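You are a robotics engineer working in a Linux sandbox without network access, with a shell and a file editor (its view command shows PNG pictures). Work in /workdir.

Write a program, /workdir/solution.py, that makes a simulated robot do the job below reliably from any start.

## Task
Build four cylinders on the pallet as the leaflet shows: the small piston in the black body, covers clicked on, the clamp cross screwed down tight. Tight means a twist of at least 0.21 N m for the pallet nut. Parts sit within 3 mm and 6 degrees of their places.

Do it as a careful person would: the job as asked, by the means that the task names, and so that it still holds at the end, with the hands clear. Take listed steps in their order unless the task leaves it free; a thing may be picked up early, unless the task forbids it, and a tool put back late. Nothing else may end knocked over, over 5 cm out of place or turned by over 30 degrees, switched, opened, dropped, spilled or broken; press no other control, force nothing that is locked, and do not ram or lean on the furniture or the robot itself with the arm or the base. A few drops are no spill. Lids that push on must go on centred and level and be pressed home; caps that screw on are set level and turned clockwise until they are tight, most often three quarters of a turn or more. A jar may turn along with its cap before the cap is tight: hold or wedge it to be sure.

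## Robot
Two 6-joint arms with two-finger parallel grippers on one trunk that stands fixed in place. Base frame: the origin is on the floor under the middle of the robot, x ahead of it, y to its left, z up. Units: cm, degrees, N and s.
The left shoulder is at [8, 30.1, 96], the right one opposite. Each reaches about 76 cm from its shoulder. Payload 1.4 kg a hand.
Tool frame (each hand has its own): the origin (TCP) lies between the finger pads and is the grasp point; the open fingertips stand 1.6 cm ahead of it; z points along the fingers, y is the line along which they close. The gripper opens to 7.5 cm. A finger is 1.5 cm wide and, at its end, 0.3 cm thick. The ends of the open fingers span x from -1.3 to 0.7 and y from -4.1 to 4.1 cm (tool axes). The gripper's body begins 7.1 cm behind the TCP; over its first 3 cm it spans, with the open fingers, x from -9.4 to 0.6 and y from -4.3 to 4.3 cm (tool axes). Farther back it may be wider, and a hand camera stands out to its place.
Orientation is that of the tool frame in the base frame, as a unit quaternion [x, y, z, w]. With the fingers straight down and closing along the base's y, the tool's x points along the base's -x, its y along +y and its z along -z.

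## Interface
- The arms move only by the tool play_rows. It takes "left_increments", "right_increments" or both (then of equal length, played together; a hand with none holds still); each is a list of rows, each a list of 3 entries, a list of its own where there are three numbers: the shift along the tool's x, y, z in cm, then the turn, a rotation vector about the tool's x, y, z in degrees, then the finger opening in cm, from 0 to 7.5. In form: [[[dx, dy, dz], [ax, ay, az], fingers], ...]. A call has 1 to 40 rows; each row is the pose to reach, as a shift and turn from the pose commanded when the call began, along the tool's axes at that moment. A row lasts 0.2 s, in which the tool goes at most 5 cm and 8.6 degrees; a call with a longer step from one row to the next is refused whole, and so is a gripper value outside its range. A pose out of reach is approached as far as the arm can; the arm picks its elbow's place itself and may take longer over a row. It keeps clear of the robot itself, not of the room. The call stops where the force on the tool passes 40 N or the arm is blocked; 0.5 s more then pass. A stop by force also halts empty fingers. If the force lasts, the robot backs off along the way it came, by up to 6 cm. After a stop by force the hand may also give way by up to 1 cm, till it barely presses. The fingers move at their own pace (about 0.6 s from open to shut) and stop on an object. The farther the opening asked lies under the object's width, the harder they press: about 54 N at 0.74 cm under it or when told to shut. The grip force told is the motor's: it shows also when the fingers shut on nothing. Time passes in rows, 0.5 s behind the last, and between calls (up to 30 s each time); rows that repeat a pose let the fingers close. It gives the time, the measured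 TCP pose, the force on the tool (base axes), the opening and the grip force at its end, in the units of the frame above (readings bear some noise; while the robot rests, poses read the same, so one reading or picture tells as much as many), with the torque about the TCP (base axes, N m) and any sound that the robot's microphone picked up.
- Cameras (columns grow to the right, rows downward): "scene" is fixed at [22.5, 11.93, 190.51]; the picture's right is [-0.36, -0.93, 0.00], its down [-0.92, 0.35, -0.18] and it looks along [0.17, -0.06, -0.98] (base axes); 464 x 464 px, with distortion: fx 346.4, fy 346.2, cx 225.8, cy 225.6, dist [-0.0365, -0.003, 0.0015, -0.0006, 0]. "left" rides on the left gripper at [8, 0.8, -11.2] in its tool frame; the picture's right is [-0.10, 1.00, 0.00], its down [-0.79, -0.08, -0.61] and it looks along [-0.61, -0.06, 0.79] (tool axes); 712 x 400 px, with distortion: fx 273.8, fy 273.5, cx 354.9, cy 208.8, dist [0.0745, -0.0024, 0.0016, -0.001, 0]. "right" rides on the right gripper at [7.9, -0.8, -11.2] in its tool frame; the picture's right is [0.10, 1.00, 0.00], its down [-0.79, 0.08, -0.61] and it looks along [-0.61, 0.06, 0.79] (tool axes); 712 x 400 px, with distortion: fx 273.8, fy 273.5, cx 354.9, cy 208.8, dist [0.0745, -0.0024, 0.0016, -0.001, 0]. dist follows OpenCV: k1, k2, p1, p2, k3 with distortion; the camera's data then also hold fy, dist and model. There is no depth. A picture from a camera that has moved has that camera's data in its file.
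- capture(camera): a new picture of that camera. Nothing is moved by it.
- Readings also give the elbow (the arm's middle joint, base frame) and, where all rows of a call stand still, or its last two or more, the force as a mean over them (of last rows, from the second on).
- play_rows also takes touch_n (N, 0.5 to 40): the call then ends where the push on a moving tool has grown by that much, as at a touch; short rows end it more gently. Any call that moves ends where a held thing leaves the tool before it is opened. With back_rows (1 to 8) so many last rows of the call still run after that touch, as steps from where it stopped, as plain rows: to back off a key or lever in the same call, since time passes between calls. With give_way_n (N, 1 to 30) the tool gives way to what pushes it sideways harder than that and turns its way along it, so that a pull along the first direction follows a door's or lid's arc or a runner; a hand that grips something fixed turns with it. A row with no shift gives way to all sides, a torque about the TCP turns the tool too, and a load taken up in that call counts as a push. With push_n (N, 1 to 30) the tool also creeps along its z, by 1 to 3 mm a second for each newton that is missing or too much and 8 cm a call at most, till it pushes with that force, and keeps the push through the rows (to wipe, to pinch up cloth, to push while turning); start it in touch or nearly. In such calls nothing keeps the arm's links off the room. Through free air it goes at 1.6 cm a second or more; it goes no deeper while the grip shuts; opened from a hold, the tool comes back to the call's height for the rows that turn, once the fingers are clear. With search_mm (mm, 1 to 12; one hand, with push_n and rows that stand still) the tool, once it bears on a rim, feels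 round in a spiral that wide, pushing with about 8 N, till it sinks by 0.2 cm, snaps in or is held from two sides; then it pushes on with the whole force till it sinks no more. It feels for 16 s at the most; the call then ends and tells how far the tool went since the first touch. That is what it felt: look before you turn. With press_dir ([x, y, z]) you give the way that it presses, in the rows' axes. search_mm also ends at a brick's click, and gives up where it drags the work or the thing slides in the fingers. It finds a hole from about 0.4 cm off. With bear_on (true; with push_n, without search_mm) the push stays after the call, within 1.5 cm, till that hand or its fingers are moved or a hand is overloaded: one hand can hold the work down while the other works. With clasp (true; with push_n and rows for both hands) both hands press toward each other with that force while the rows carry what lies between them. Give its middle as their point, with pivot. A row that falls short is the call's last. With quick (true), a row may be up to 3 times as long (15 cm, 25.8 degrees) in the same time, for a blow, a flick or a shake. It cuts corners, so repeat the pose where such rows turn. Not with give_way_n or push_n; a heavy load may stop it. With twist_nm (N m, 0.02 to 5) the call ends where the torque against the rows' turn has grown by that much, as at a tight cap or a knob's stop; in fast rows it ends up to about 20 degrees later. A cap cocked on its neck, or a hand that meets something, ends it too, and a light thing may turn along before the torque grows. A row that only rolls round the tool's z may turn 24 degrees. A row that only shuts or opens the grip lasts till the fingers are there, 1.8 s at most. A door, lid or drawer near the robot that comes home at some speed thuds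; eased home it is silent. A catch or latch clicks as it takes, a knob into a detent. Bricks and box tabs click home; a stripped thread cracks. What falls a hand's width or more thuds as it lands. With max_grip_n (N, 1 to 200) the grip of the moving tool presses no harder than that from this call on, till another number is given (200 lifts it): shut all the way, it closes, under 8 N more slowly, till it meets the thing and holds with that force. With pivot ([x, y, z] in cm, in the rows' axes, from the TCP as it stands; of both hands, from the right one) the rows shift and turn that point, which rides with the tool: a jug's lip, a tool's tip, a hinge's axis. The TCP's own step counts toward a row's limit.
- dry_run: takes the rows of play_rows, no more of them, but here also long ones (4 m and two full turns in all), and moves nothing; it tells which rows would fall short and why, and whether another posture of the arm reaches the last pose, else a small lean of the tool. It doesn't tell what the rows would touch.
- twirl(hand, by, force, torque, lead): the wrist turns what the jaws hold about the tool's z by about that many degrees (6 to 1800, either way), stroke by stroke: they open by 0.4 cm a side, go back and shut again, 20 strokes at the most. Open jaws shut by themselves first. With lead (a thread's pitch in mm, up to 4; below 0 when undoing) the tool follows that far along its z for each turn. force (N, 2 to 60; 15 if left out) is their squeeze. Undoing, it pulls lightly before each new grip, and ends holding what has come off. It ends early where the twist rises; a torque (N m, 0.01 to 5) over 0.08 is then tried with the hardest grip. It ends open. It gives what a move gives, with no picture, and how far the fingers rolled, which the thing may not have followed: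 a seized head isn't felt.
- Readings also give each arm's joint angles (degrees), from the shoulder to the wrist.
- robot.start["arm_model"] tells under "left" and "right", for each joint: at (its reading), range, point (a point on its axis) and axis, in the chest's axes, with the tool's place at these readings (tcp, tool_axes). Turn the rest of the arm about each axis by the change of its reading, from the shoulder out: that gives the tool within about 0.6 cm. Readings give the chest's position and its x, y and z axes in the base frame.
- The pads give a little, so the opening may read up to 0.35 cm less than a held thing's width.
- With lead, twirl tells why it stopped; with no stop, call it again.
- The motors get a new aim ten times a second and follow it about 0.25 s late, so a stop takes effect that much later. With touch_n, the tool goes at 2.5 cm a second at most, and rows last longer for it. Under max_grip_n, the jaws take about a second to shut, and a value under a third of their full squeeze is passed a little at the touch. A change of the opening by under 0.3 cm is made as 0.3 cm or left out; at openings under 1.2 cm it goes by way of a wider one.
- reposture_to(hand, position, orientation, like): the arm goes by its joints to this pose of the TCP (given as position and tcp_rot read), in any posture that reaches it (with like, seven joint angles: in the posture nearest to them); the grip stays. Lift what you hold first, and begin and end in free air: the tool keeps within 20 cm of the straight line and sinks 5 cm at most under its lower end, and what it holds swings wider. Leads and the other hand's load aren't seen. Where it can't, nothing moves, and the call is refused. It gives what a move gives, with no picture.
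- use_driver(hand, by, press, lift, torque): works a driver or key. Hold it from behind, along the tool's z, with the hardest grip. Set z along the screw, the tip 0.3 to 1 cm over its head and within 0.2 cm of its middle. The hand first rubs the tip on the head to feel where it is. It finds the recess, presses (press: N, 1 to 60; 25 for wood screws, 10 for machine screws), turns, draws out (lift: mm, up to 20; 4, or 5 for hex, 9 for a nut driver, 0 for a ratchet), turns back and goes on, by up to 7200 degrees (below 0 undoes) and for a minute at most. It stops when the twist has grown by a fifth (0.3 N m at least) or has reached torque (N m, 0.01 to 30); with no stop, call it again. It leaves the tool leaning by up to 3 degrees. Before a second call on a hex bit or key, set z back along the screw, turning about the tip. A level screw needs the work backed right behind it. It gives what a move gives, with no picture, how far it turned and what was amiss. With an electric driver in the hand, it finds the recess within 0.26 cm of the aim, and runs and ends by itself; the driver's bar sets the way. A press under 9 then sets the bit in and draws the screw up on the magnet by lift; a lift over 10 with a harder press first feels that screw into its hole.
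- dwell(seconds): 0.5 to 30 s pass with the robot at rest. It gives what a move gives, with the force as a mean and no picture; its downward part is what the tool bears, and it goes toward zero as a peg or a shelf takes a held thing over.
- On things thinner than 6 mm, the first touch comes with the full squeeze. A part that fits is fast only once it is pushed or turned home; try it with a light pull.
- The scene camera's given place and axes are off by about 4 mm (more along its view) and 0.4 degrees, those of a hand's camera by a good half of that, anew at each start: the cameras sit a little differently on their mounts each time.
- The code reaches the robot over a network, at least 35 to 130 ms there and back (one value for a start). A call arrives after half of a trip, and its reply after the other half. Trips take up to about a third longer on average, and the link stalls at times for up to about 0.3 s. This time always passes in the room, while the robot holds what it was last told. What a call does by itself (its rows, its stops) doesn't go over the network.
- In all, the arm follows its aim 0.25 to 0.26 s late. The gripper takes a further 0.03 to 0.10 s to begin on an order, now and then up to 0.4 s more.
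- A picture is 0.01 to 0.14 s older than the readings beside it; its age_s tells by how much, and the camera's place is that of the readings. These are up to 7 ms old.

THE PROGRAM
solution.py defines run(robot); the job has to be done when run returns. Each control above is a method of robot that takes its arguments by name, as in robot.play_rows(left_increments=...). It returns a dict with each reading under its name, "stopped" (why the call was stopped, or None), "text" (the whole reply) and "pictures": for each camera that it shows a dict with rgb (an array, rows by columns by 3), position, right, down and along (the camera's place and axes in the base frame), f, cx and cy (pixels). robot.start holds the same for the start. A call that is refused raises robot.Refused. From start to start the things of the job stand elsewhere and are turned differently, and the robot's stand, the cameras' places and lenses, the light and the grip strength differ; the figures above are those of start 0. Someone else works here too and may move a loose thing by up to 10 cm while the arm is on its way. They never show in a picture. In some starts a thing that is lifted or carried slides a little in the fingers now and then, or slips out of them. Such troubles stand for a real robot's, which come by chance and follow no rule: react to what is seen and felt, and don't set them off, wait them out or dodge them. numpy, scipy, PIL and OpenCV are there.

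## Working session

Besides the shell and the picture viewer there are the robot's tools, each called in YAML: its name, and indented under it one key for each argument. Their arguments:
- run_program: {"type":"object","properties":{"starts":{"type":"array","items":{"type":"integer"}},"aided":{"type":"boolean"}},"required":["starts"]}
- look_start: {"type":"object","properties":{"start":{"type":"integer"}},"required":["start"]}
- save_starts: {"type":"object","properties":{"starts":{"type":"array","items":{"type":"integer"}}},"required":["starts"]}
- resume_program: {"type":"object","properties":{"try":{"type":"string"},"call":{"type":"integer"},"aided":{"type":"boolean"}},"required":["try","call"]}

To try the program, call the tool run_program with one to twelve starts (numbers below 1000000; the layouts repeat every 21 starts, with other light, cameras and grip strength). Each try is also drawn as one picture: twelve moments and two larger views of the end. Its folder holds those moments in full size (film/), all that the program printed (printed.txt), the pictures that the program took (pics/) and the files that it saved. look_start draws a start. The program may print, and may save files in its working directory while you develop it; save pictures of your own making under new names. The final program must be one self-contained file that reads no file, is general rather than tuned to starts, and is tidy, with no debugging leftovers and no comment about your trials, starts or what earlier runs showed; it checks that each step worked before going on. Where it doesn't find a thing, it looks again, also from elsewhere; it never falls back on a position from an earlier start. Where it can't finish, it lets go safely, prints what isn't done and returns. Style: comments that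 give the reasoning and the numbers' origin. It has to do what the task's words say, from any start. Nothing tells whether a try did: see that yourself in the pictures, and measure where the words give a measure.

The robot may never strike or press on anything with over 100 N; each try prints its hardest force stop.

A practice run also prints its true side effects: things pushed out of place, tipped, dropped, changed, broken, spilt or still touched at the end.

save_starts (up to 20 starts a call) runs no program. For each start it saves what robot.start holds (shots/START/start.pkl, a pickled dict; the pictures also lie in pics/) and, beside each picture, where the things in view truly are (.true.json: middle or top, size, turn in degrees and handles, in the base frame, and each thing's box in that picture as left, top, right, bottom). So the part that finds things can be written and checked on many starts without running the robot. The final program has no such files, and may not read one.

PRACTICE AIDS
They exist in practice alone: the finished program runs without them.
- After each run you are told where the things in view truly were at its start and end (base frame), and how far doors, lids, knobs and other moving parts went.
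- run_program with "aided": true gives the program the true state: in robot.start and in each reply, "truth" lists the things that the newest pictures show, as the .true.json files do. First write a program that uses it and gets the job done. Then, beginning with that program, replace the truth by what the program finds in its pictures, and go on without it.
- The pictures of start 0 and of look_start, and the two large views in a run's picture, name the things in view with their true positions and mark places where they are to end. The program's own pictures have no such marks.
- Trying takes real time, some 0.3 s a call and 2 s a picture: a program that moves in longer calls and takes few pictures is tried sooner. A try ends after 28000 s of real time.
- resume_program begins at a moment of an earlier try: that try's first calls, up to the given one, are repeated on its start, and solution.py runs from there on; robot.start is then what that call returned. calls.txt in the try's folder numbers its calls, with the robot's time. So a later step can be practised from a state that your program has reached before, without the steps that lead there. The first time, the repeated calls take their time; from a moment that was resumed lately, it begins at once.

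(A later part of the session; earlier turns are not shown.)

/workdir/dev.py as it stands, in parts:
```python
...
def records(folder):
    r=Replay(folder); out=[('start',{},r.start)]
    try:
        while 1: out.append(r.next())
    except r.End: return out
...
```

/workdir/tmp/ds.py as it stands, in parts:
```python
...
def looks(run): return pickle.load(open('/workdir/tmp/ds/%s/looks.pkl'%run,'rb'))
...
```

```bash
cd /workdir; cat src/s60_world.py; cat dev_tail.py; cat tmp/ex_ins.py
```

```text
# ---------------------------------------------------------------- what is where


class Thing:
    def __init__(self, kind, at, slot):
        self.kind, self.at, self.slot = kind, at, slot
        self.placed, self.sightings, self.misses = False, 0, 0


class Eye:
    """A hand's camera: its mount as given and as found, and the errors of the arm that carries it."""

    def __init__(self, side, given_mount, slot):
        self.errors, self.slot = Errors(side), slot
        self.given_mount = self.mount = given_mount
        self.gain, self.opening = None, 7.5
        # The thing in the fingers, its pose in the tool frame, and that pose when it was taken or had last slid.
        self.load = self.hold = self.taken = None

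    def hold_doubt(self, spread):
        """A covariance for steps of the load in its own frame, from their spread at the pads, in the tool's axes.
        Every part is gripped by a round wall, so it turns about its own axis as easily as about the fingers' y."""
        pads = inv(self.taken) @ pose(PAD)
        slopes = np.array([step_of(pads @ step_pose(0.01 * e) @ inv(pads)) * 100 for e in np.eye(6)]).T
        return slopes * np.square(spread) @ slopes.T + np.diag([0, 0, 0, 0, 0, spread[4] ** 2])


class View:
    """What one picture told: per thing its pose, the share of its edges that were found, and how many there were."""

    def __init__(self, picture, eye):
        self.picture, self.eye = picture, eye
        self.read = picture.read @ inv(eye.given_mount)
        self.poses, self.shares, self.counts = {}, {}, {}

    def camera(self, values=None):
        return self.eye.errors.true(self.read, values) @ self.eye.mount

    def hand(self):
        eye = self.eye
        return hand_solids(inv(eye.mount), eye.opening) + ([(eye.load.kind.shape, inv(eye.mount) @ eye.hold)] if eye.load else [])

    def shows(self, thing):
        return self.shares.get(thing, 0) >= least_share(thing.kind) and self.counts[thing] >= 4


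def least_share(kind):
    """The share of its edges that a thing shows where it truly is.  Bare metal shows fewer."""
    return 0.45 if kind in (SPRING, BODIES[SILVER], LARGE_PISTON, SMALL_PISTON) else 0.55


class World:
    """A Kalman filter over both arms' errors and the x, y and yaw of all things, fed by the hands' pictures."""

    # What a single picture gets wrong about a thing however many edges it shows: cm and degrees.
    SCATTER = np.array([0.025, 0.025, 0.025, 0.15, 0.15, 0.15])
    # How well a part's pose at the pads is known when it has been taken, and when it may have slid between them.
    FIRM, LOOSE = (0.06, 0.05, 0.06, 0.4, 0.8, 0.4), (0.3, 0.06, 0.3, 0.6, 5.0, 0.6)

    def __init__(self):
        self.doubt = np.diag(np.tile(Errors.SPREAD, 2) ** 2)
        self.eyes, self.things = [], []
        # For each kind, the places that a part of it has gone from.
        self.gone = {}
        # The middles of 1 cm cells over all that the arms reach, and which of them have been seen as bare wood.
        self.cells = np.stack(np.meshgrid(np.arange(15.0, 90), np.arange(-70.0, 80), indexing="ij"), -1)
        self.bare = np.zeros(self.cells.shape[:2], bool)

    def add_eye(self, side, given_mount):
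        self.eyes.append(Eye(side, given_mount, len(self.eyes) * len(Errors.SPREAD)))
        return self.eyes[-1]

    def add(self, kind, at, spread):
        self.things.append(Thing(kind, at, len(self.doubt)))
        self.doubt = np.pad(self.doubt, (0, 3))
        self.put(self.things[-1], at, spread)
        return self.things[-1]

    def put(self, thing, at, spread):
        """The thing now stands upright here, give or take spread (cm)."""
        own = slice(thing.slot, thing.slot + 3)
        self.doubt[own] = self.doubt[:, own] = 0
        yaw_spread = min(np.degrees(spread / thing.kind.radius), 6.0) if thing.kind.period else 0.01
        self.doubt[own, own] = np.diag([spread, spread, yaw_spread]) ** 2
        thing.at, thing.misses = upright(*at[:3, 3], yaw_of(at)), 0

    def forget(self, thing):
        self.things.remove(thing)
        self.gone.setdefault(thing.kind, []).append(thing.at[:2, 3])

    def stir(self, thing, spread):
        """The thing has been touched, and may have moved by that much."""
        self.doubt[[thing.slot, thing.slot + 1], [thing.slot, thing.slot + 1]] += spread ** 2

    def scatter(self, thing):
        return self.SCATTER * (4 if thing.kind is SPRING else 1)

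    def standing(self):
        return [t for t in self.things if all(t is not eye.load for eye in self.eyes)]

    def all_of(self, kind):
        return [t for t in self.things if t.kind is kind]

    def open_view(self, eye, data):
        view = View(Picture(data, eye.gain), eye)
        eye.gain = view.picture.gain
        errors = eye.errors
        q = joints_for(errors.side, view.read)[0]
        kept = errors.fading(q)
        local = np.arange(len(Errors.SPREAD))[Errors.LOCAL] + eye.slot
        errors.values[Errors.LOCAL] *= kept
        errors.posture = q
        self.doubt[local] *= kept
        self.doubt[:, local] *= kept
        self.doubt[local, local] += (1 - kept ** 2) * Errors.SPREAD[Errors.LOCAL] ** 2
        return view

    def in_view(self, view):
        to_camera = inv(view.camera())
        found = []
        for thing in self.standing():
            middle = carry(to_camera @ thing.at, UP * thing.kind.height / 2)
            corners = carry(to_camera @ thing.at, np.r_[ring(thing.kind.radius, 0, 6), [UP * thing.kind.height]])
            if norm(middle) < 55 and (view.picture.inside(view.picture.project(corners), 0) & (corners[:, 2] > 3)).any():
                found.append(thing)
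        return found

    def background(self, view, without=()):
        to_camera = inv(view.camera())
        return ([(t.kind.shape, to_camera @ t.at) for t in self.in_view(view) if t not in without and not t.misses]
                + [(TABLE, to_camera @ pose(UP * TABLE_Z))])

    def fit(self, view, things, scatter):
        """Fits the things to the view.  Returns the fit, and its unknowns' slopes and covariance."""
        eye, camera = view.eye, view.camera()
        to_camera, values = inv(camera), eye.errors.values
        slopes = np.zeros((6 + 6 * len(things), len(self.doubt)))
        for k, e in enumerate(np.eye(len(values))):
            slopes[:6, eye.slot + k] = step_of(inv(view.camera(values + 0.01 * e)) @ camera) * 100
        for i, thing in enumerate(things):
            slopes[6 + 6 * i:8 + 6 * i, thing.slot:thing.slot + 2] = thing.at[:2, :2].T
            slopes[11 + 6 * i, thing.slot + 2] = 1
        spread = [[0.01] * 6] + [scatter.get(t, self.scatter(t)) for t in things]
        doubt = slopes @ self.doubt @ slopes.T + np.diag(np.concatenate(spread) ** 2)
        solids = [(t.kind.shape, to_camera @ t.at) for t in things]
        # The first search along each edge reaches over two standard deviations of where the things show.
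        shifts = [np.sqrt(np.trace(doubt[:3, :3]) + np.trace(doubt[6 + 6 * i:9 + 6 * i, 6 + 6 * i:9 + 6 * i])) / norm(at[:3, 3])
                  for i, (_, at) in enumerate(solids)]
        pixels = 1.2 * view.picture.focal[0] * (max(shifts, default=0) + np.radians(np.sqrt(np.trace(doubt[3:6, 3:6]))))
        reaches = [r for r in (13, 8, 5) if r < 1.6 * pixels] + [4, 2]
        fit = Fit(view.picture, solids, doubt, self.background(view, things), view.hand(), reaches, int(min(pixels, 40)) if pixels > 8 else 0)
        return fit, slopes, doubt

    def fit_load(self, view):
        """Finds where the part sits in the fingers.  Its place on the bench told its distance from the camera better
        than its size does, so that is kept unless the picture shows that it has slid."""
        eye = view.eye
        loose, firm = eye.hold_doubt(self.LOOSE), eye.hold_doubt(self.FIRM)
        fits = []
        for reaches, search in (((4, 2), 0), ((8, 5, 3, 2), 20)):
            fits.append(Fit(view.picture, [(eye.load.kind.shape, inv(eye.mount) @ eye.taken)], block_diag(1e-6 * np.eye(6), loose),
                            self.background(view), hand_solids(inv(eye.mount), eye.opening), reaches, search))
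            if fits[0].shares[0] > least_share(eye.load.kind) + 0.25:
                break
        # However it slides, its axis stays midway between the fingers.
        centred = abs(carry(eye.mount @ fits[-1].poses[0], np.outer((0, 3), UP))[:, 1]).max() < 0.3
        fit = fits[-1] if centred and fits[-1].shares[0] > fits[0].shares[0] + 0.1 else fits[0]
        view.shares[eye.load], view.counts[eye.load], view.load_fit = fit.shares[0], fit.counts[0], fit
        if not view.shows(eye.load):
            return
        own = inv(fit.doubt[6:, 6:])
        noise = inv(own - 0.999 * inv(loose))
        seen = noise @ own @ fit.state[6:]
        noise += np.diag(self.scatter(eye.load) ** 2)
        surprise = seen @ np.linalg.solve(firm + noise, seen)
        slid = surprise > 16
        doubt = loose if slid else firm
        eye.hold = eye.taken @ step_pose(doubt @ np.linalg.solve(doubt + noise, seen))
        note("    hold", "share %.2f/%d" % (fit.shares[0], fit.counts[0]), "surprise %.1f" % surprise, "loose", fit.state[6:], "used", step_of(inv(eye.taken) @ eye.hold))
        if slid:
            eye.taken = eye.hold

    def learn(self, view, scatter=None):
        """Fits all that the view should show, and takes what fits into the filter."""
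        eye = view.eye
        if eye.load:
            self.fit_load(view)
        # A spring inside its body shows too little of itself.
        things = tried = [t for t in self.in_view(view) if not (t.placed and t.kind is SPRING)]
        for _ in range(3):
            if not things:
                break
            fit, slopes, doubt = self.fit(view, things, scatter or {})
            for thing, share, count in zip(things, fit.shares, fit.counts):
                view.shares[thing], view.counts[thing] = share, count
            # A thing that doesn't fit has been moved, or is hidden by something unknown; it mustn't pull the rest.
            wrong = [t for t in things if view.counts[t] >= 4 and not view.shows(t)]
            if not wrong:
                self.update(view, things, fit, slopes, doubt)
                break
            things = [t for t in things if t not in wrong]
        for thing in tried:
            if view.counts[thing] >= 4:
                thing.sightings += view.shows(thing)
                thing.misses = 0 if view.shows(thing) or thing.placed else thing.misses + 1

    def update(self, view, things, fit, slopes, doubt):
        eye = view.eye
        gain = self.doubt @ slopes.T @ inv(doubt)
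        self.doubt -= gain @ (doubt - fit.doubt) @ gain.T
        self.doubt = (self.doubt + self.doubt.T) / 2
        change = gain @ fit.state
        # The errors act on the camera's pose not quite linearly; a second step makes up for that.
        own = slice(eye.slot, eye.slot + len(Errors.SPREAD))
        camera = view.camera()
        left_over = slopes[:6] @ change - step_of(inv(view.camera(eye.errors.values + change[own])) @ camera)
        change[own] += Errors.SPREAD ** 2 * (slopes[:6, own].T @ np.linalg.solve(slopes[:6, own] * Errors.SPREAD ** 2 @ slopes[:6, own].T, left_over))
        for other in self.eyes:
            other.errors.values += change[other.slot:other.slot + len(Errors.SPREAD)]
        for thing in self.things:
            dx, dy, yaw = change[thing.slot:thing.slot + 3]
            thing.at = moved(thing.at, (dx, dy, 0)) @ upright(0, 0, 0, yaw)
        camera = view.camera()
        for thing, at in zip(things, fit.poses):
            view.poses[thing] = camera @ at
        view.fit = fit

    def confirm(self, view, kind, at, without=()):
        """Fits one part by itself near a pose.  Returns the share of its edges found, their number and its pose."""
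        camera = view.camera()
        to_camera = inv(camera)
        room = self.background(view, without)
        # While the arm's errors are little known, the bench top's height and slope in the picture are so too.
        own = slice(view.eye.slot, view.eye.slot + 6)
        loose = np.sqrt(np.diag(self.doubt)[own] / Errors.SPREAD[:6] ** 2)[3:5].max()
        doubt = np.diag(np.r_[[0.01] * 6, 0.5, 0.5, 0.05 + 1.5 * loose, [0.2 + 4 * loose] * 2, 5.0 if kind.period else 0.01] ** 2)
        tries = []
        for yaw in (0, 180) if kind.period == 360 else (0,):
            fit = Fit(view.picture, [(kind.shape, to_camera @ at @ upright(0, 0, 0, yaw))], doubt, room, view.hand(),
                      reaches=(13, 8, 5, 3, 2) if kind.period else (4, 3, 2))
            tries.append((fit.shares[0], fit.counts[0], camera @ fit.poses[0]))
        return max(tries, key=lambda found: found[0])

    def discover(self, view, kinds, middle=(52, 5), reach=62):
        """Adds the parts of these kinds that the view shows and that aren't known yet, and drops those that are gone."""
        camera = view.camera()
        to_camera = inv(camera)
        search = Search(view.picture, camera, self.background(view)[:-1] + view.hand())
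        for thing in [t for t in self.standing() if t.misses]:
            if search.wood_at(carry(thing.at, ring(0.6 * thing.kind.columns[0, 2], 0, 6))[:, :2]).all():
                self.forget(thing)
        new = []
        for kind in kinds:
            for at, score in search.places(kind, middle, reach):
                if score < (0.85 if kind is SPRING else 0.6):
                    continue
                share, count, at = self.confirm(view, kind, at)
                if share < least_share(kind) + 0.2 or count < (6 if kind is SPRING else 12):
                    continue
                # It is one of the missing ones, if it stands where that stood or there would be too many otherwise.
                lost = sorted((t for t in self.all_of(kind) if t.misses), key=lambda t: norm(t.at[:2, 3] - at[:2, 3]))
                if lost and (norm(lost[0].at[:2, 3] - at[:2, 3]) < 2 * kind.radius or len(self.all_of(kind)) >= kind.count):
                    self.things.remove(lost[0])
                if all(norm(t.at[:2, 3] - at[:2, 3]) > max(t.kind.width, kind.width) / 2 + 0.5 for t in self.standing() if not t.misses):
                    new.append(self.add(kind, pose((*at[:2, 3], TABLE_Z), at[:3, :3]), 2.0 if kind is BASE else 0.4))
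                    search.explain([(kind.shape, to_camera @ at)])
        near = norm(self.cells - camera[:2, 3], axis=-1) < 3.1 * (camera[2, 3] - TABLE_Z)
        self.bare[near] |= search.wood_at(self.cells[near])
        return new




# ================================================================ development harness (not part of the final program)
import pickle as _pickle, time as _time, traceback as _tb, os as _os, sys as _sys
np.set_printoptions(suppress=True, linewidth=200, precision=2)
cv2.setNumThreads(1)
class _Rec:
    def __init__(s, robot):
        s.r, s.start, s.Refused, s.n, s.t = robot, robot.start, robot.Refused, 0, 0.0
        s.f = open('rec.pkl', 'wb'); s.put('start', {}, robot.start)
    def put(s, name, kw, rep):
        out = dict(rep)
        out['pictures'] = {c: {**p, 'rgb': cv2.imencode('.png', p['rgb'], [cv2.IMWRITE_PNG_COMPRESSION, 1])[1]} for c, p in rep.get('pictures', {}).items()}
        _pickle.dump((name, kw, out), s.f); s.f.flush()
    def __getattr__(s, name):
        def call(**kw):
            s.n += 1
            try: rep = getattr(s.r, name)(**kw)
            except s.Refused as e:
                s.put(name, kw, {'refused': str(e)}); raise
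            s.t = rep.get('t', s.t); s.put(name, kw, rep); return rep
        return call
_R = [None]; _LOG = [None]
def note(*a):
    print('[%d %.0f]' % (_R[0].n, _R[0].t), *a, file=_LOG[0] or _sys.stdout, flush=True)
_play = Arm.play
def _p(self, readings, opening=None, **o):
    try: r = _play(self, readings, opening, **o); return r
    finally:
        extra = [l for l in self.text.split('\n') if not l.startswith(('left_', 'right_', 't:', 'chest', 'left joints', 'right joints'))]
        note('   ', self.name[0], len(readings), 'rows', (self.tool()[:3, 3]), 'lag', (self.aim - self.reading)[:3, 3], 'F', self.force, 'T', self.torque, 'w', self.width, o or '', extra or '')
Arm.play = _p
_learn = World.learn
def _l(self, view, scatter=None):
    before = view.camera() @ inv(view.eye.mount); _learn(self, view, scatter); after = view.camera() @ inv(view.eye.mount)
    note('    look', 'shift', (after - before)[:3, 3], turn_of(after @ inv(before)), ' '.join('%s%s:%.2f/%d' % ('*' if t is view.eye.load else '', t.kind.name.replace(' ', '')[:6], view.shares[t], view.counts[t]) for t in view.shares if t and view.counts[t] >= 3))
    im = (255 * (view.picture.raw / 255.) ** 0.75).astype(np.uint8)
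    im = cv2.resize(im, None, fx=2, fy=2, interpolation=cv2.INTER_CUBIC)
    for f in (getattr(view, 'fit', None), getattr(view, 'load_fit', None)):
      if f is not None and f.edges is not None:
        e = f.edges; st = np.array(f.poses)[e.owner]; X = np.einsum('kij,kj->ki', st[:, :3, :3], e.own) + st[:, :3, 3]
        for uv, ok in zip(view.picture.project(X), f.found):
            cv2.circle(im, tuple(np.rint(((uv + 0.5) * 2 - 0.5) * 8).astype(int).tolist()), 6, (0, 255, 0) if ok else (255, 0, 255), -1, cv2.LINE_AA, 3)
    _os.makedirs('look', exist_ok=True); cv2.imwrite('look/%04d.jpg' % _R[0].n, im[::-1, ::-1, ::-1], [cv2.IMWRITE_JPEG_QUALITY, 85])
World.learn = _l
_KN = {k.name: k for k in KINDS}
def _dump(job):
    w = job.world
    _os.makedirs('state', exist_ok=True)
    _pickle.dump(dict(things=[{**vars(t), 'kind': t.kind.name} for t in w.things], doubt=w.doubt, bare=w.bare, parked=[a in job.parked for a in job.arms],
        arms=[dict(aim=a.aim, opening=a.opening, mount=a.eye.mount, given=a.eye.given_mount, gain=a.eye.gain, values=a.errors.values, posture=a.errors.posture) for a in job.arms]),
        open('state/%d.pkl' % _R[0].n, 'wb'))
def _restore(robot, path):
    S = _pickle.load(open(path, 'rb')); start = robot.start
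    robot.start = {**robot.dwell(seconds=0.5), 'pictures': {c: robot.capture(camera=c)['pictures'][c] for c in ('left', 'right')}}
    job = Job(robot); w = job.world; w.doubt, w.bare = S['doubt'], S['bare']
    for d in S['things']:
        t = Thing(_KN[d['kind']], d['at'], d['slot']); vars(t).update({**d, 'kind': t.kind}); w.things.append(t)
    for a, d, p in zip(job.arms, S['arms'], S['parked']):
        a.aim, a.opening, a.eye.mount, a.eye.given_mount, a.eye.gain, a.errors.values, a.errors.posture = [d[k] for k in 'aim opening mount given gain values posture'.split()]
        a.eye.opening = a.width
        if p: job.parked.add(a)
    return job
_bring = Job.bring
def _b(self, seat):
    for t in self.world.all_of(seat.kind):
        if t.placed and norm((t.at - seat.at(0))[:2, 3]) < 1.5 and getattr(self, 'resumed', 0): seat.thing = t; return
    self.resumed = 0; _dump(self); return _bring(self, seat)
Job.bring = _b
if 'RESUME' in globals():
    def run(robot):
        job = _restore(robot, RESUME); job.resumed = 1
        (globals().get('after') or Job.finish)(job)
_run = run
def run(robot):
    _R[0] = robot if getattr(type(robot), 'replay', 0) is True else _Rec(robot)
    _LOG[0] = open('log.txt', 'w'); t0 = _time.time()
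    try: _run(_R[0])
    except Exception: note(_tb.format_exc()); print("\n".join(l[:150] for l in _tb.format_exc().split("\n") if "^^" not in l)[-500:])
    print('real %.0f cpu %.0f' % (_time.time() - t0, _time.process_time()))
def compliance(arm):
    q = joints_for(arm.side, arm.reading)[0]
    J = np.array([(tool_for(arm.side, q + 0.1 * e) - tool_for(arm.side, q))[:3, 3] / 100 / np.radians(0.1) for e in np.eye(6)]).T
    return q, J, J / STIFFNESS @ J.T * 100
def forced(arm, reading, F):
    q = joints_for(arm.side, reading)[0]; J = compliance(arm)[1]
    return tool_for(arm.side, q + np.degrees(J.T @ F / STIFFNESS))
def remedy(arm, method, aim, height, goal):
    q, J, C = compliance(arm); u = C[:, 2] / C[2, 2]
    if method == 1:
        z = max(goal - 0.2, height() - 0.7)
        mid = moved(aim(z), -0.3 * u * [1, 1, 0])
        r = np.r_[np.linspace(0.15, 0.45, 6), [0.45] * 8, 0.3, 0.15]
        arm.play([arm.trimmed(arm.reading_for(moved(mid, a * np.array([np.cos(k * np.pi / 3.5), np.sin(k * np.pi / 3.5), 0])))) for k, a in enumerate(r)])
    if method == 2:
        r = np.r_[np.linspace(0.2, 0.8, 6), [0.8] * 8, 0.5, 0.2]
        base = arm.trimmed(arm.reading_for(aim(height())))
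        arm.play([forced(arm, base, np.array([a * np.cos(k * np.pi / 3.5), a * np.sin(k * np.pi / 3.5), -min(3.0, 1 + k)])) for k, a in enumerate(r)])
    if method == 3:
        arm.play([arm.aim] * 2, push_n=6, search_mm=4, press_dir=(arm.aim[:3, :3].T @ -UP).tolist())
        note("TEXT", [l for l in arm.text.split('\n') if not l.startswith(('left_', 'right_', 't:', 'chest'))])
        arm.aim = arm.reading
    arm.go(aim(goal - 0.05), 0.4, learn=0)
_insert = Job.insert
DONE = set()
def insert(self, hop, seat):
    arm, eye, kind = hop.arm, hop.arm.eye, seat.kind
    group = 'body' if 'body' in kind.name else 'piston' if 'piston' in kind.name else kind.name
    if not hop.last or group not in TEST or group in DONE or 180 - lean_of(hop.leave) < MIN_TILT and group == 'body' and len([t for t in self.world.things if t.placed]) < 3:
        return _insert(self, hop, seat)
    DONE.add(group)
    def aim(height, offset=(0, 0, 0)):
        at, yaw = seat.at(height), yaw_of(hop.goal)
        yaw += wrap(yaw_of(at) - yaw, kind.period) if kind.period else 0
        return upright(*at[:3, 3] + offset, yaw) @ inv(eye.hold)
    def height():
        return (arm.tool() @ eye.hold)[2, 3] - seat.parent.at[2, 3]
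    self.travel(arm, arm.within_reach(aim(seat.entry + HOVER)))
    out = unit((seat.at(0)[:3, 3] - root_of(arm.side)) * [1, 1, 0]); B = np.array([out, np.cross(UP, out), UP])
    goal = max(seat.release, seat.entry - 0.9)
    for method in (1, 2, 3):
      for o in ((0, 0), (.17, 0), (-.17, 0), (0, .2), (.33, 0), (-.33, 0), (0, -.33)):
        offset = np.r_[o, 0] @ B
        A = lambda h: aim(h, offset)
        self.look(arm); arm.go(A(seat.entry + 1.35), 0.5); arm.go(A(seat.entry + 0.9), 0.5); arm.go(A(seat.entry + 0.55), 0.5, 0.7); arm.go(A(seat.entry + 0.22), 0.5, 0.6)
        miss = B @ (arm.tool() - aim(seat.entry + 0.22))[:3, 3]
        arm.go(A(goal - 0.05), 0.4, learn=0); h0 = height() - goal; h1 = None
        if h0 > 0.22:
            remedy(arm, method, A, height, goal); h1 = height() - goal
        note("TRIAL", group, "tilt %.0f" % (180 - lean_of(hop.leave)), "M", method, o, "at", miss[:2], "plain %.2f" % h0, "" if h1 is None else "after %.2f" % h1, B @ (arm.tool() - aim(goal))[:3, 3])
        arm.go(aim(goal + 0.3), 0.8, learn=0)
        arm.go(arm.within_reach(aim(seat.entry + HOVER + 0.3)), 0.8, learn=0)
        if method == 3 and h1 is not None: arm.aim, arm.trim, arm.halted = arm.reading, np.zeros(6), False; arm.go(arm.within_reach(aim(seat.entry + HOVER + 0.3)), 0.8)
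    if DONE >= set(TEST): raise Trouble("experiment over")
    return _insert(self, hop, seat)
Job.insert = insert
TEST, MIN_TILT = ('body', 'piston'), 40
_lower = Job.lower
def lower(self, arm, seat, aim, height):
    if _lower(self, arm, seat, aim, height): return True
    if seat.kind.width == 4.0:
        remedy(arm, 2, aim, height, seat.release); note("extra", height() - seat.release)
        return height() < seat.release + 0.2
Job.lower = lower
```

```bash
cd /workdir; cat tmp/lg.sh tmp/key.sh tmp/ds.py; ls runs | tail -20; tmp/lg.sh 012_start2 636 662 230
```

```text
#!/bin/bash
awk -v a=$2 -v b=$3 '{n=substr($1,2)+0} n>=a && n<=b' /workdir/runs/$1/log.txt | sed -E 's/ +/ /g; s/\[ /[/g; s/ \]/]/g; s/([^0-9])0\.([0-9])/\1.\2/g' | cut -c1-${4:-150}
#!/bin/bash
# key.sh RUN from to pattern
awk -v a=$2 -v b=$3 '{n=substr($1,2)+0} n>=a && n<=b' /workdir/runs/$1/log.txt | grep -E "${4:-HOP|TROUBLE|down to|taken|stands|DROP|pressed|STROKE|strokes|NOT SEEN|hangs}" | sed -E 's/ +/ /g; s/\[ /[/g; s/ \]/]/g; s/([^0-9])0\.([0-9])/\1.\2/g; s/9999+[0-9]//; s/0000+[0-9]//' | cut -c1-${5:-110}
import sys,pickle,copy; sys.path.insert(0,'/workdir')
import dev,numpy as np
np.set_printoptions(suppress=True,precision=2,linewidth=200)
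S=dev.src(); globals().update(S)
KN={k.name:k for k in KINDS}
TN={'pallet':'cylinder pallet','red body':'cylinder body','black body':'cylinder body','silver body':'cylinder body','large piston':'large piston','small piston':'small piston','spring':'return spring','cover':'cylinder cover','clamp cross':'clamp cross','nut':'pallet nut'}
HT={'pallet':8.1,'red body':3.2,'black body':3.2,'silver body':3.2,'large piston':4.6,'small piston':4.6,'spring':1.6,'cover':1.4,'clamp cross':2.2,'nut':2.6}
def looks(run): return pickle.load(open('/workdir/tmp/ds/%s/looks.pkl'%run,'rb'))
def world(s):
    w=World(); w.doubt=s['doubt'].copy()
    for d in s['things']:
        t=Thing(KN[d['kind']],d['at'],d['slot']); vars(t).update({**d,'kind':t.kind}); w.things.append(t)
    for side,e in zip((1,-1),s['eyes']):
        eye=w.add_eye(side,e['given_mount'])
        for k in 'mount gain opening hold taken'.split(): setattr(eye,k,e[k])
        eye.load=None if e['load'] is None else w.things[e['load']]; eye.errors.values=e['values'].copy(); eye.errors.posture=e['posture']
    return w
def truth_of(T,kind,near):
    c=[t for t in T if t['name']==TN[kind]]
    if not c: return None
    t=min(c,key=lambda t:norm(np.array(t['centre'])-near))
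    return t if norm(np.array(t['centre'])-near)<3 else None
def pic(rec): return list(rec[2]['pictures'].values())[0]
008_start1
008_start17
008_start2
008_start8
009_start17
010_start17
011_start17
012_start0
012_start1
012_start2
012_start3
012_start4
012_start6
012_start7
012_start8
013_start1
013_start2
013_start3
013_start6
sol012.py
[636 765] r 4 rows [56.07 -3.66 87.67] lag [.54 -.23 .36] F [-1.5 -.8 -.8] T [.05 .01 .01] w 3.04 ['stops so far: 7']
[637 765] hold share .90/70 surprise .1 loose [-.01 -.02 .01 -.11 .13 -0.] used [-.01 -.01 .01 -.06 .07 -0.]
[637 765] look shift [.02 .01 -0.] [.02 -.01 .01] *nut:.90/70 basepl:.98/83 clampc:.92/287 cover:.94/31 largep:.40/8 largep:.23/7 cover:.99/23 blackb:.79/14 cover:.91/48 redbod:.85/13 pallet:.91/173 cover:.89/44 largep:.64/6 small
[638 767] r 2 rows [56.06 -3.66 86.99] lag [.55 -.23 .19] F [2.6 .8 .5] T [-.01 .06 -.04] w 3.04 ['stops so far: 7']
[638 767] m1 [.07 -.04 -0.]
[639 768] r 1 rows [56.07 -3.59 86.76] lag [.46 -.26 -.04] F [2.1 .7 .8] T [0. -.02 0.] w 3.04 ['stops so far: 7']
[639 768] m2 [.09 .03 .21]
[640 768] hold share .90/67 surprise .1 loose [.01 -0. .02 -.05 .04 0.] used [0. -.01 .01 -.04 .04 0.]
[640 768] look shift [.08 -.17 .01] [-.03 -.01 -.06] *nut:.90/67 basepl:.99/82 clampc:.93/297 cover:.86/28 largep:.38/9 largep:.28/10 cover:.98/34 blackb:.63/16 cover:.78/50 redbod:.86/14 pallet:.90/189 cover:.94/43 largep:.43/4 s
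[641 770] r 2 rows [55.98 -3.71 86.15] lag [.47 -.17 .01] F [-4.7 -2.8 .2] T [.02 .01 -.01] w 3.04 ['stops so far: 7']
[641 770] m3 [-.01 -.09 -.04]
[642 771] r 1 rows [56.02 -3.62 86.09] lag [.44 -.2 -.23] F [-1.5 -.8 -.1] T [-.01 0. .02] w 3.04 ['stops so far: 7']
[642 771] m4 [.03 0. .22]
[643 772] r 2 rows [55.91 -3.62 85.43] lag [.53 -.2 -.28] F [-.1 -1. 2.4] T [.04 -.01 0.] w 3.04 ['stops so far: 7']
[643 772] down to 7.8 [-.08 -0. .09]
[643 772] strokes 35.0 -30.0 90.0 first 30.088089103125867 -25.0
[644 775] r 8 rows [56.07 -3.1 85.61] lag [.4 -.46 -.47] F [1.1 .9 2.1] T [-.32 .43 .04] w 3.04 {'twist_nm': .15} ['stops so far: 7']
[645 776] r 1 rows [56. -3.17 85.46] lag [.47 -.39 -.3] F [-3. -1.6 -.9] T [.04 -.05 .01] w 4.17 ['stops so far: 7']
[646 780] r 14 rows [57.52 -3.32 86.71] lag [-.81 -.66 -1.53] F [-5.2 -1.3 -.8] T [-.01 -.02 -.08] w 4.17 ['stops so far: 7']
[647 780] look shift [0. 0. 0.] [0. -0. -0.] basepl:.06/49 clampc:.06/316 cover:.01/43 largep:.18/6 largep:.19/9 cover:.01/47 cover:.09/33 redbod:.15/27 redbod:.00/6 pallet:.10/98 cover:.13/30 nut:.17/98 largep:.08/7 smallp:.00/19
[647 780] STROKE turned 54 height 7.89 [np.float64(.04)]
[648 781] r 1 rows [56.46 -3.76 85.76] lag [.24 -.22 -.48] F [-5.7 -1.2 -.3] T [-.04 -.09 0.] w 4.17 ['stops so far: 7']
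[649 782] r 1 rows [56.37 -3.76 85.26] lag [.11 -.24 -.3] F [-2.3 -2. -1.] T [-.02 -.02 .02] w 4.17 ['stops so far: 7']
[650 783] r 1 rows [56.77 -3.69 85.34] lag [-.29 -.32 -.41] F [5.6 2. 3.] T [-.21 .36 .04] w 3.08 ['stops so far: 7']
[651 789] r 17 rows [55.82 -3.19 85.11] lag [.27 -.36 -.1] F [-3.6 -3.2 1.6] T [-.36 .18 .06] w 3.08 {'twist_nm': .15} ['stops so far: 7']
[652 790] r 1 rows [55.83 -3.11 85.15] lag [.27 -.44 -.14] F [.5 1.1 1.] T [-.01 -.02 0.] w 4.17 ['stops so far: 7']
[653 794] r 15 rows [57.24 -3.29 86.77] lag [-.88 -.73 -1.75] F [-5.9 -1.3 .1] T [0. 0. 0.] w 4.2 ['stops so far: 7']
[654 794] look shift [0. 0. 0.] [0. 0. -0.] basepl:.11/47 clampc:.07/315 cover:.01/44 largep:.09/6 largep:.40/8 cover:.04/46 cover:.11/35 redbod:.01/26 redbod:.00/6 pallet:.13/92 cover:.16/25 nut:.16/98 largep:.15/7 smallp:.24/21 
[654 794] STROKE turned 173 height 7.89 [np.float64(.06)]
[655 795] r 1 rows [56.27 -3.75 85.51] lag [.08 -.27 -.38] F [-5.5 -1.9 .1] T [.02 -.02 -.01] w 4.2 ['stops so far: 7']
[656 797] r 1 rows [56.81 -3.68 85.61] lag [-.46 -.35 -.5] F [-3.3 -1.8 .6] T [-.04 .09 -.08] w 3.08 ['stops so far: 7']
[657 803] r 17 rows [55.88 -3.15 85.43] lag [.19 -.43 -.51] F [-3.9 -3. .5] T [-.44 .3 .09] w 3.08 {'twist_nm': .15} ['stops so far: 7']
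[658 804] r 1 rows [55.64 -3.29 85.3] lag [.42 -.28 -.35] F [-.5 -.9 -.4] T [-.02 0. .04] w 4.17 ['stops so far: 7']
[659 808] r 15 rows [57.4 -3.34 86.75] lag [-1.06 -.71 -1.79] F [-5.7 -2.1 -.2] T [0. -.04 -.04] w 4.2 ['stops so far: 7']
[660 808] look shift [0. 0. 0.] [-0. 0. -0.] basepl:.08/49 clampc:.07/316 cover:.00/42 largep:.09/6 largep:.40/8 cover:.05/48 cover:.11/36 redbod:.09/24 redbod:.00/7 pallet:.15/93 cover:.11/26 nut:.15/97 largep:.23/7 smallp:.20/20
[660 808] STROKE turned 292 height 7.89 [np.float64(.09)]
[661 809] r 1 rows [56.42 -3.77 85.33] lag [-.09 -.28 -.27] F [-7.4 -2. -2.8] T [.01 -.04 .03] w 4.17 ['stops so far: 7']
[662 810] r 1 rows [56.39 -3.79 85.4] lag [-.24 -.27 -.23] F [-6.3 -2.5 -1.2] T [-.03 -.02 -.06] w 4.17 ['stops so far: 7']
```

```bash
cd /workdir; grep -h "out of reach" runs/01*/log.txt | sed 's/.*\(\[.[a-z]* hand out.*\)/\1/' | cut -c1-400 | sort | uniq | head -8; grep -h "DROPPED" runs/*/log.txt | cut -c1-250; cat tmp/ed.py
```

```text
["left hand out of reach, approached as far as the arm can: row 1 (row 1: the arm can't take that pose from this posture; short by 0.0 cm and 4.0 degrees)"]
["left hand out of reach, approached as far as the arm can: row 2 (row 2: the arm can't take that pose from this posture; short by 0.8 cm and 0.0 degrees)"]
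['left hand out of reach, approached as far as the arm can: row 1 (row 1: joint 4 at its end (1 is at the shoulder); short by 1.1 cm and 3.0 degrees)']
['left hand out of reach, approached as far as the arm can: row 1 (row 1: the arm would meet the other arm; short by 3.8 cm and 7.0 degrees)']
['left hand out of reach, approached as far as the arm can: row 3 (row 3: the arm would meet the other arm; short by 0.9 cm and 1.0 degrees)']
[301 405] TROUBLE the left hand was stopped on its way: out of reach
[91 98] TROUBLE the left hand was stopped on its way: out of reach
[146 180] DROPPED silver body [49.01 22.12] : [[1.0, 0.0, 0.0], [0.0, 1.0, 0.0], [0.0, 0.0, 1.0]]
def sub(f,a,b,n=1):
    f='/workdir/src/'+f if f[0]=='s' else '/workdir/'+f
    s=open(f).read(); assert a in s,(f,a); open(f,'w').write(s.replace(a,b,n))
def span(f,a,b,new):
    f='/workdir/src/'+f if f[0]=='s' else '/workdir/'+f
    s=open(f).read(); i=s.index(a); j=s.index(b,i) if b else len(s); open(f,'w').write(s[:i]+new+s[j:])
```

```bash
cd /workdir/tmp; sed -n 1,60p ../dev.py; cat > q1.py <<'E'
from ds import *
R=dev.records('012_start2')
L=looks('012_start2')
print(type(L), list(L)[:3] if isinstance(L,dict) else L[0].keys() if isinstance(L[0],dict) else L[0][:1])
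for n in list(range(642,662)):
    name,kw,r=R[n]
    print(n,name,r.get('right_joint angles'),r.get('right_contact_force'),r.get('right_wrist_torque'))
E
python q1.py
```

```text
import json,glob,pickle,cv2
import numpy as np
from scipy.spatial.transform import Rotation as Rot
def load(i): return pickle.load(open(f'/workdir/shots/{i}/start.pkl','rb'))
def truth(i): return json.load(open(f'/workdir/shots/{i}/pics/000_scene.true.json'))['things']
def KD(p): return np.array([[p['f'],0,p['cx']],[0,p['fy'],p['cy']],[0,0,1.]]),np.array(p['dist'],float)
def camR(p): return np.array([p['right'],p['down'],p['along']],float).T
def proj(p,X):
    K,D=KD(p); Xc=(np.atleast_2d(X)-np.array(p['position']))@camR(p)
    return cv2.projectPoints(Xc.astype(float),np.zeros(3),np.zeros(3),K,D)[0][:,0]
def ray(p,uv):
    K,D=KD(p); n=cv2.undistortPoints(np.array(uv,float).reshape(-1,1,2),K,D)[:,0]
    return np.c_[n,np.ones(len(n))]@camR(p).T
def onz(p,uv,z):
    d=ray(p,uv); o=np.array(p['position']); return o+d*((z-o[2])/d[:,2])[:,None]
def topview(p,z=74,x0=15,x1=100,y0=-60,y1=75,s=6):
    xs=np.arange(x1,x0,-1/s); ys=np.arange(y1,y0,-1/s)
    X,Y=np.meshgrid(xs,ys,indexing='ij')
    uv=proj(p,np.c_[X.ravel(),Y.ravel(),np.full(X.size,z)]).reshape(*X.shape,2).astype(np.float32)
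    return cv2.remap(p['rgb'],uv[...,0],uv[...,1],cv2.INTER_CUBIC)
def pics(run):
    L=pickle.load(open(glob.glob(f'/workdir/runs/{run:03d}_*')[0]+'/log.pkl','rb'))
    return {e[1]:e[3] for e in L if e[0]=='pic'},L
def montage(ims,cols=2,name='/workdir/tmp/a.png',labels=None,flip=True,scale=1):
    ims=[np.ascontiguousarray(i[::-1,::-1] if flip else i) for i in ims]
    if scale!=1: ims=[cv2.resize(i,None,fx=scale,fy=scale,interpolation=cv2.INTER_CUBIC) for i in ims]
    H=max(i.shape[0] for i in ims); W=max(i.shape[1] for i in ims)
    ims=[np.pad(i,((0,H-i.shape[0]),(0,W-i.shape[1]),(0,0))) for i in ims]
    if labels:
        for i,l in zip(ims,labels): cv2.putText(i,str(l),(4,16),0,0.55,(255,255,0),1,cv2.LINE_AA)
    while len(ims)%cols: ims.append(np.zeros_like(ims[0]))
    cv2.imwrite(name,np.vstack([np.hstack(ims[i:i+cols]) for i in range(0,len(ims),cols)])[:,:,::-1])
def circ(c,r,n=48):
    a=np.linspace(0,2*np.pi,n,endpoint=False); return np.array(c)+np.c_[r*np.cos(a),r*np.sin(a),0*a]
def overlay(p,T):
    im=p['rgb'].copy()
    for t in T:
        c=t['centre']; 
        if ((np.array(c)-p['position'])@p['along'])<3: continue
        if t['name'] in('cylinder pallet','clamp cross'):
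            a=np.radians(t['yaw']);R=np.array([[np.cos(a),-np.sin(a)],[np.sin(a),np.cos(a)]])
            X=np.c_[np.array([[1,1],[1,-1],[-1,-1],[-1,1]])*np.array(t['size'][:2])/2@R.T+c[:2],np.full(4,74.)]
            cv2.polylines(im,[(proj(p,X)*16).astype(np.int32)],True,(0,255,0),1,cv2.LINE_AA,4)
        else:
            for z in t['foot_top_z']:
                uv=proj(p,circ([c[0],c[1],z],t['size'][0]/2))
                if abs(uv).max()<2000: cv2.polylines(im,[(uv*16).astype(np.int32)],True,(0,255,0),1,cv2.LINE_AA,4)
    return im
def src(ns=None,upto=99):
    ns={} if ns is None else ns
    for f in sorted(glob.glob('/workdir/src/s*.py')):
        if int(f.split('/')[-1][1:3])<=upto: exec(compile(open(f).read(),f,'exec'),ns)
    return ns
def drawfit(fit,im=None,s=1,pic=None):
    e=fit.edges; pic=pic or e.picture
    im=(255*(pic.raw/255.)**0.75).astype(np.uint8) if im is None else im
    if s!=1 and im.shape[0]==pic.raw.shape[0]: im=cv2.resize(im,None,fx=s,fy=s,interpolation=cv2.INTER_CUBIC)
    if e is None: return im
    st=np.array(fit.poses)[e.owner]; X=np.einsum('kij,kj->ki',st[:,:3,:3],e.own)+st[:,:3,3]
    for uv,f,c in zip(pic.project(X),fit.found,e.change):Traceback (most recent call last):
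  File "/workdir/tmp/q1.py", line 2, in <module>
    R=dev.records('012_start2')
  File "/workdir/dev.py", line 88, in records
    r=Replay(folder); out=[('start',{},r.start)]
  File "/workdir/dev.py", line 72, in __init__
    s.f=open(folder+'/rec.pkl','rb'); s.n=0; s.t=0; s.upto=upto; s.start=s.next()[2]
        ~~~~^^^^^^^^^^^^^^^^^^^^^^^^
FileNotFoundError: [Errno 2] No such file or directory: '012_start2/rec.pkl'
```

```bash
cd /workdir/tmp; sed -n 60,130p ../dev.py; sed -i "s#dev.records('012_start2')#dev.records('/workdir/runs/012_start2')#" q1.py; python q1.py
```

```text
    for uv,f,c in zip(pic.project(X),fit.found,e.change):
        col=((0,255,0) if c else (0,255,255)) if f else ((255,0,255) if c else (255,255,255))
        cv2.circle(im,tuple(np.rint(((uv+0.5)*s-0.5)*8).astype(int)),int(max(4,2.5*s)),col,-1,cv2.LINE_AA,3)
    return im
def pics2(run,start):
    L=pickle.load(open(f'/workdir/runs/{run:03d}_start{start}/log.pkl','rb'))
    return {e[1]:e[3] for e in L if e[0]=='pic'},L
class Replay:
    replay=True
    class Refused(Exception): pass
    class End(BaseException): pass
    def __init__(s,folder,upto=10**9):
        s.f=open(folder+'/rec.pkl','rb'); s.n=0; s.t=0; s.upto=upto; s.start=s.next()[2]
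    def next(s):
        try: name,kw,rep=pickle.load(s.f)
        except EOFError: raise s.End()
        for p in rep.get('pictures',{}).values(): p['rgb']=cv2.imdecode(p['rgb'],1)
        return name,kw,rep
    def __getattr__(s,name):
        def call(**kw):
            s.n+=1
            if s.n>s.upto: raise s.End()
            n,k,rep=s.next()
            if n!=name: print('replay diverges at',s.n,name,n); raise s.End()
            if 'refused' in rep: raise s.Refused(rep['refused'])
            s.t=rep.get('t',s.t); return rep
        return call
def records(folder):
    r=Replay(folder); out=[('start',{},r.start)]
    try:
        while 1: out.append(r.next())
    except r.End: return out
def looks(folder,ns,cols=2,crop=None,scale=.5,name='/workdir/tmp/a.png'):
    ims=[cv2.imread('%s/look/%04d.jpg'%(folder,n))[:,:,::-1] for n in ns]
    if crop: ims=[i[crop[0]:crop[1],crop[2]:crop[3]] for i in ims]
    montage([cv2.resize(i,None,fx=scale,fy=scale,interpolation=cv2.INTER_AREA if scale<1 else cv2.INTER_CUBIC) for i in ims],cols,name,ns,flip=False)
def scatter(panels,cols,xl,yl,size=220,name='/workdir/tmp/a.png'):
    ims=[]
    for title,X,Y,C in panels:
        im=np.full((size,size,3),255,np.uint8); f=lambda x,y:(int((x-xl[0])/(xl[1]-xl[0])*(size-1)),int((yl[1]-y)/(yl[1]-yl[0])*(size-1)))
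        for y in np.arange(np.ceil(yl[0]*2)/2,yl[1],.5): cv2.line(im,f(xl[0],y),f(xl[1],y),(200,200,200) if y else (0,0,0))
        cv2.line(im,f(0,yl[0]),f(0,yl[1]),(0,0,0)); cv2.rectangle(im,(0,0),(size-1,size-1),(0,0,0))
        for x,y,c in zip(X,Y,C): cv2.circle(im,f(x,y),1,[(220,0,0),(0,150,0),(0,0,255)][c],-1)
        cv2.putText(im,title,(4,14),0,.45,(0,0,0)); ims.append(im)
    montage(ims,cols,name,flip=False)
<class 'list'> dict_keys(['n', 'eye', 'before', 'after', 'tool', 'scatter', 'shares'])
642 play_rows [28.1, 50.1, 0.0, 60.9, 34.6, 87.0, 1.8] [-1.5, -0.8, -0.1] [-0.01, 0.0, 0.02]
643 play_rows [28.2, 50.4, 0.0, 61.9, 33.5, 87.0, 1.8] [-0.1, -1.0, 2.4] [0.04, -0.01, 0.0]
644 play_rows [32.5, 61.7, 0.0, 39.1, 56.0, 112.7, 55.5] [1.1, 0.9, 2.1] [-0.32, 0.43, 0.04]
645 play_rows [32.5, 62.1, 0.0, 38.6, 56.6, 112.7, 56.1] [-3.0, -1.6, -0.9] [0.04, -0.05, 0.01]
646 play_rows [22.5, 63.7, 0.0, 34.3, 58.5, 56.8, -60.3] [-5.2, -1.3, -0.8] [-0.01, -0.02, -0.08]
647 capture None None None
648 play_rows [22.5, 64.0, 0.0, 35.1, 60.5, 56.9, -60.3] [-5.7, -1.2, -0.3] [-0.04, -0.09, 0.0]
649 play_rows [22.5, 64.9, 0.0, 34.7, 60.8, 56.6, -60.2] [-2.3, -2.0, -1.0] [-0.02, -0.02, 0.02]
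650 play_rows [22.5, 65.1, 0.0, 34.0, 60.2, 57.0, -59.7] [5.6, 2.0, 3.0] [-0.21, 0.36, 0.04]
651 play_rows [34.2, 60.9, 0.0, 42.5, 54.6, 118.8, 61.5] [-3.6, -3.2, 1.6] [-0.36, 0.18, 0.06]
652 play_rows [34.2, 60.9, 0.0, 42.4, 54.7, 118.9, 62.2] [0.5, 1.1, 1.0] [-0.01, -0.02, 0.0]
653 play_rows [22.6, 63.0, 0.0, 35.4, 58.3, 56.7, -60.0] [-5.9, -1.3, 0.1] [0.0, 0.0, 0.0]
654 capture None None None
655 play_rows [22.5, 64.3, 0.0, 35.1, 60.8, 56.7, -60.0] [-5.5, -1.9, 0.1] [0.02, -0.02, -0.01]
656 play_rows [22.5, 65.3, 0.0, 33.1, 60.9, 57.1, -59.9] [-3.3, -1.8, 0.6] [-0.04, 0.09, -0.08]
657 play_rows [34.2, 60.4, 0.0, 42.9, 54.2, 118.9, 61.1] [-3.9, -3.0, 0.5] [-0.44, 0.3, 0.09]
658 play_rows [34.1, 60.5, 0.0, 42.9, 55.0, 118.7, 62.0] [-0.5, -0.9, -0.4] [-0.02, 0.0, 0.04]
659 play_rows [22.4, 64.3, 0.0, 32.9, 59.7, 56.4, -60.0] [-5.7, -2.1, -0.2] [0.0, -0.04, -0.04]
660 capture None None None
661 play_rows [22.4, 64.9, 0.0, 34.4, 60.9, 56.5, -60.0] [-7.4, -2.0, -2.8] [0.01, -0.04, 0.03]
```

```bash
cd /workdir; for s in 0 2 3 4 7; do echo == $s; tmp/key.sh 012_start$s 0 900 "HOP cover|pressed" 90; done 2>&1 | head -90; cat > tmp/q1.py <<'E'
from ds import *
for s in (0,1,2,3,4,6,7,8):
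    L=looks('012_start%d'%s); print(s,[e['values'][:6].round(1).tolist() for e in L[-1]['after']['eyes']])
E
cd tmp; python q1.py
```

```text
== 0
[347 417] HOP cover [36.84 18.15] left cost .2 tilt 20 yaws -20 10 [55.27 15.08 78.46] Tru
[371 449] pressed 14 [-.21 .12 -.17]
[372 450] pressed 18 [-.28 .05 -.28]
[373 452] pressed 22 [-.41 .06 -.47]
[377 457] HOP cover [32.79 26.03] left cost .0 tilt 20 yaws -10 -25 [55.2 8.37 78.46] True
[395 480] pressed 14 [-.18 .1 -.26]
[396 481] pressed 18 [-.21 .16 -.41]
[400 486] HOP cover [44.64 28.49] left cost .0 tilt 20 yaws 0 -20 [48.47 15.22 78.46] True
[427 515] pressed 14 [-.18 .16 -.11]
[428 516] pressed 18 [-.26 .07 -.28]
[432 521] HOP cover [55.93 -.61] right cost 2.0 tilt 40 yaws 80 40 [48.41 8.5 78.46] True
[451 550] pressed 14 [-.33 -.34 -.31]
[452 552] pressed 18 [-.05 -.01 .08]
== 2
[414 479] HOP cover [41.65 -6.28] right cost .5 tilt 35 yaws 35 30 [59.7 -.16 78.46] True
[435 506] pressed 14 [-.38 -.04 -.67]
[436 508] pressed 18 [-.11 .16 .07]
[454 528] pressed 14 [-.46 -.29 -.56]
[455 530] pressed 18 [-.2 -.03 .08]
[466 544] pressed 14 [-.18 .07 .34]
[485 566] pressed 14 [.05 .19 .17]
[496 580] pressed 14 [0. -.04 .25]
[507 594] pressed 14 [-.52 -.04 -.57]
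[508 596] pressed 18 [-.22 .23 0.]
[511 599] HOP cover [35.37 9.25] right cost 1.1 tilt 30 yaws 55 -15 [59.6 -6.91 78.46] Tru
[533 628] pressed 14 [-.37 -.05 -.51]
[534 630] pressed 18 [-.42 -.08 -.72]
[535 632] pressed 22 [-.02 -.03 -.04]
[538 634] HOP cover [63.73 18.12] left cost .3 tilt 30 yaws -10 -35 [52.92 -.07 78.46] Tru
[557 664] pressed 14 [-.41 .22 -.31]
[558 665] pressed 18 [-.54 .21 -.41]
[559 666] pressed 22 [-.71 .38 -.77]
[566 679] HOP cover [35.44 -18.92] right cost .0 tilt 20 yaws 20 25 [52.77 -6.89 78.46] Tr
[584 703] pressed 14 [-.22 -.03 -.37]
[585 705] pressed 18 [-.29 -.11 -.65]
== 3
[394 420] HOP cover [33.94 34.] left cost .0 tilt 25 yaws 10 -35 [50.64 -1.25 78.46] True
[412 443] pressed 14 [-.2 .15 -.19]
[413 445] pressed 18 [-.24 .26 -.4]
[417 450] HOP cover [34.22 -35.11] right cost .2 tilt 25 yaws -10 40 [50.56 5.51 78.46] Tr
[437 478] pressed 14 [-.18 -.16 -.18]
[438 479] pressed 18 [-.4 -.11 -.42]
[442 484] HOP cover [60. -9.44] right cost .1 tilt 25 yaws 20 35 [43.83 -1.4 78.46] True
[464 509] pressed 14 [-.21 .03 -.1]
[465 510] pressed 18 [-.34 -.04 -.23]
[466 512] pressed 22 [-.47 -.17 -.4]
[467 513] pressed 26 [-.52 -.37 -.72]
[471 518] HOP cover [23.63 .66] left cost 1.2 tilt 20 yaws -90 -35 [43.77 5.4 78.46] True
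[480 534] HOP cover [23.62 .69] left cost 1.2 tilt 20 yaws -90 -35 [43.77 5.4 78.46] True
[502 559] pressed 14 [-.13 .14 -.22]
== 4
[336 409] HOP cover [41.02 16.68] left cost .4 tilt 25 yaws -20 15 [59.7 15.54 78.46] True
[354 431] pressed 14 [-.25 .05 -.23]
[355 432] pressed 18 [-.38 .07 -.45]
[359 437] HOP cover [44.72 1.42] left cost .2 tilt 30 yaws -35 -20 [59.69 8.72 78.46] True
[378 461] pressed 14 [-.27 .11 -.27]
[379 463] pressed 18 [-.38 .23 -.43]
[380 465] pressed 22 [0. -.13 .04]
[383 467] HOP cover [35.57 36.06] left cost .2 tilt 25 yaws 10 0 [52.91 8.72 78.46] True
[409 498] pressed 14 [-.19 .05 -.22]
[410 499] pressed 18 [-.32 .12 -.43]
[414 503] HOP cover [34.37 -21.31] left cost .2 tilt 30 yaws -60 -15 [52.88 15.57 78.46] T
[433 529] pressed 14 [-.26 .04 -.08]
[434 530] pressed 18 [-.41 .07 -.21]
[435 532] pressed 22 [-.62 .18 -.44]
[436 533] pressed 26 [-.78 .21 -.78]
[437 535] pressed 30 [.1 -.15 .18]
[448 547] pressed 14 [-.42 .14 -.14]
[449 549] pressed 18 [-.54 .09 -.23]
[450 550] pressed 22 [-.57 .33 -.36]
[451 552] pressed 26 [.06 -.04 .21]
[462 565] pressed 14 [-.48 .12 -.19]
[463 566] pressed 18 [-.53 .34 -.32]
[464 567] pressed 22 [-.81 .37 -.55]
[465 569] pressed 26 [-.84 .47 -.64]
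[466 571] pressed 30 [-.14 .14 -.01]
== 7
[349 388] HOP cover [60.2 25.2] left cost .0 tilt 25 yaws -5 -30 [55. 3.4 78.46] True
[375 421] pressed 14 [-.28 .19 -.28]
[376 422] pressed 18 [-.48 .09 -.45]
[380 428] HOP cover [41.93 45.59] left cost .2 tilt 20 yaws 25 10 [54.99 10.1 78.46] True
[402 455] pressed 14 [-.22 -.03 -.18]
[403 456] pressed 18 [-.33 -.08 -.39]
[407 461] HOP cover [29.97 22.5] right cost .2 tilt 30 yaws 65 40 [48.21 3.4 78.46] True
[426 490] pressed 14 [-.52 0. -.39]
[427 492] pressed 18 [-.63 .01 -.52]
[428 493] pressed 22 [-.87 -.09 -.87]
[429 495] pressed 26 [-.16 .23 .12]
[440 508] pressed 14 [-.6 -.17 -.4]
0 [[1.2, 0.7, -0.3, 0.0, 1.8, 1.6], [-0.8, -0.2, -0.0, -1.0, 0.3, -2.0]]
1 [[0.9, 0.4, 0.3, -2.2, 0.3, 0.9], [-1.4, 0.8, -0.3, 1.4, -1.7, -1.5]]
2 [[0.5, 0.1, 0.1, 0.3, -0.7, 1.9], [-0.5, -0.3, 0.4, 4.5, 1.1, -3.6]]
3 [[-0.8, 0.0, 0.2, -1.6, 0.1, -1.7], [0.7, 0.1, 0.1, -0.0, -0.3, 1.6]]
4 [[0.7, -0.0, 0.3, 0.1, 2.2, -0.3], [0.1, 0.3, -0.1, 0.7, 1.0, -1.5]]
6 [[1.5, 0.7, 0.1, 2.5, 1.1, 1.8], [-1.0, -0.5, -1.0, 0.4, 1.2, 0.4]]
7 [[-0.2, 0.1, 0.7, -0.9, -0.1, -1.2], [-0.1, 0.3, 0.1, 5.3, -0.5, 4.0]]
8 [[-0.9, 0.1, 0.7, 0.3, -1.4, -0.6], [0.6, 0.1, -0.3, -0.9, 0.9, -0.9]]
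```

```bash
cd /workdir; python -c "
import dev
dev.looks('runs/012_start2',[640,647,654,660],2,None,0.5)"
```

```text
(no output)
```

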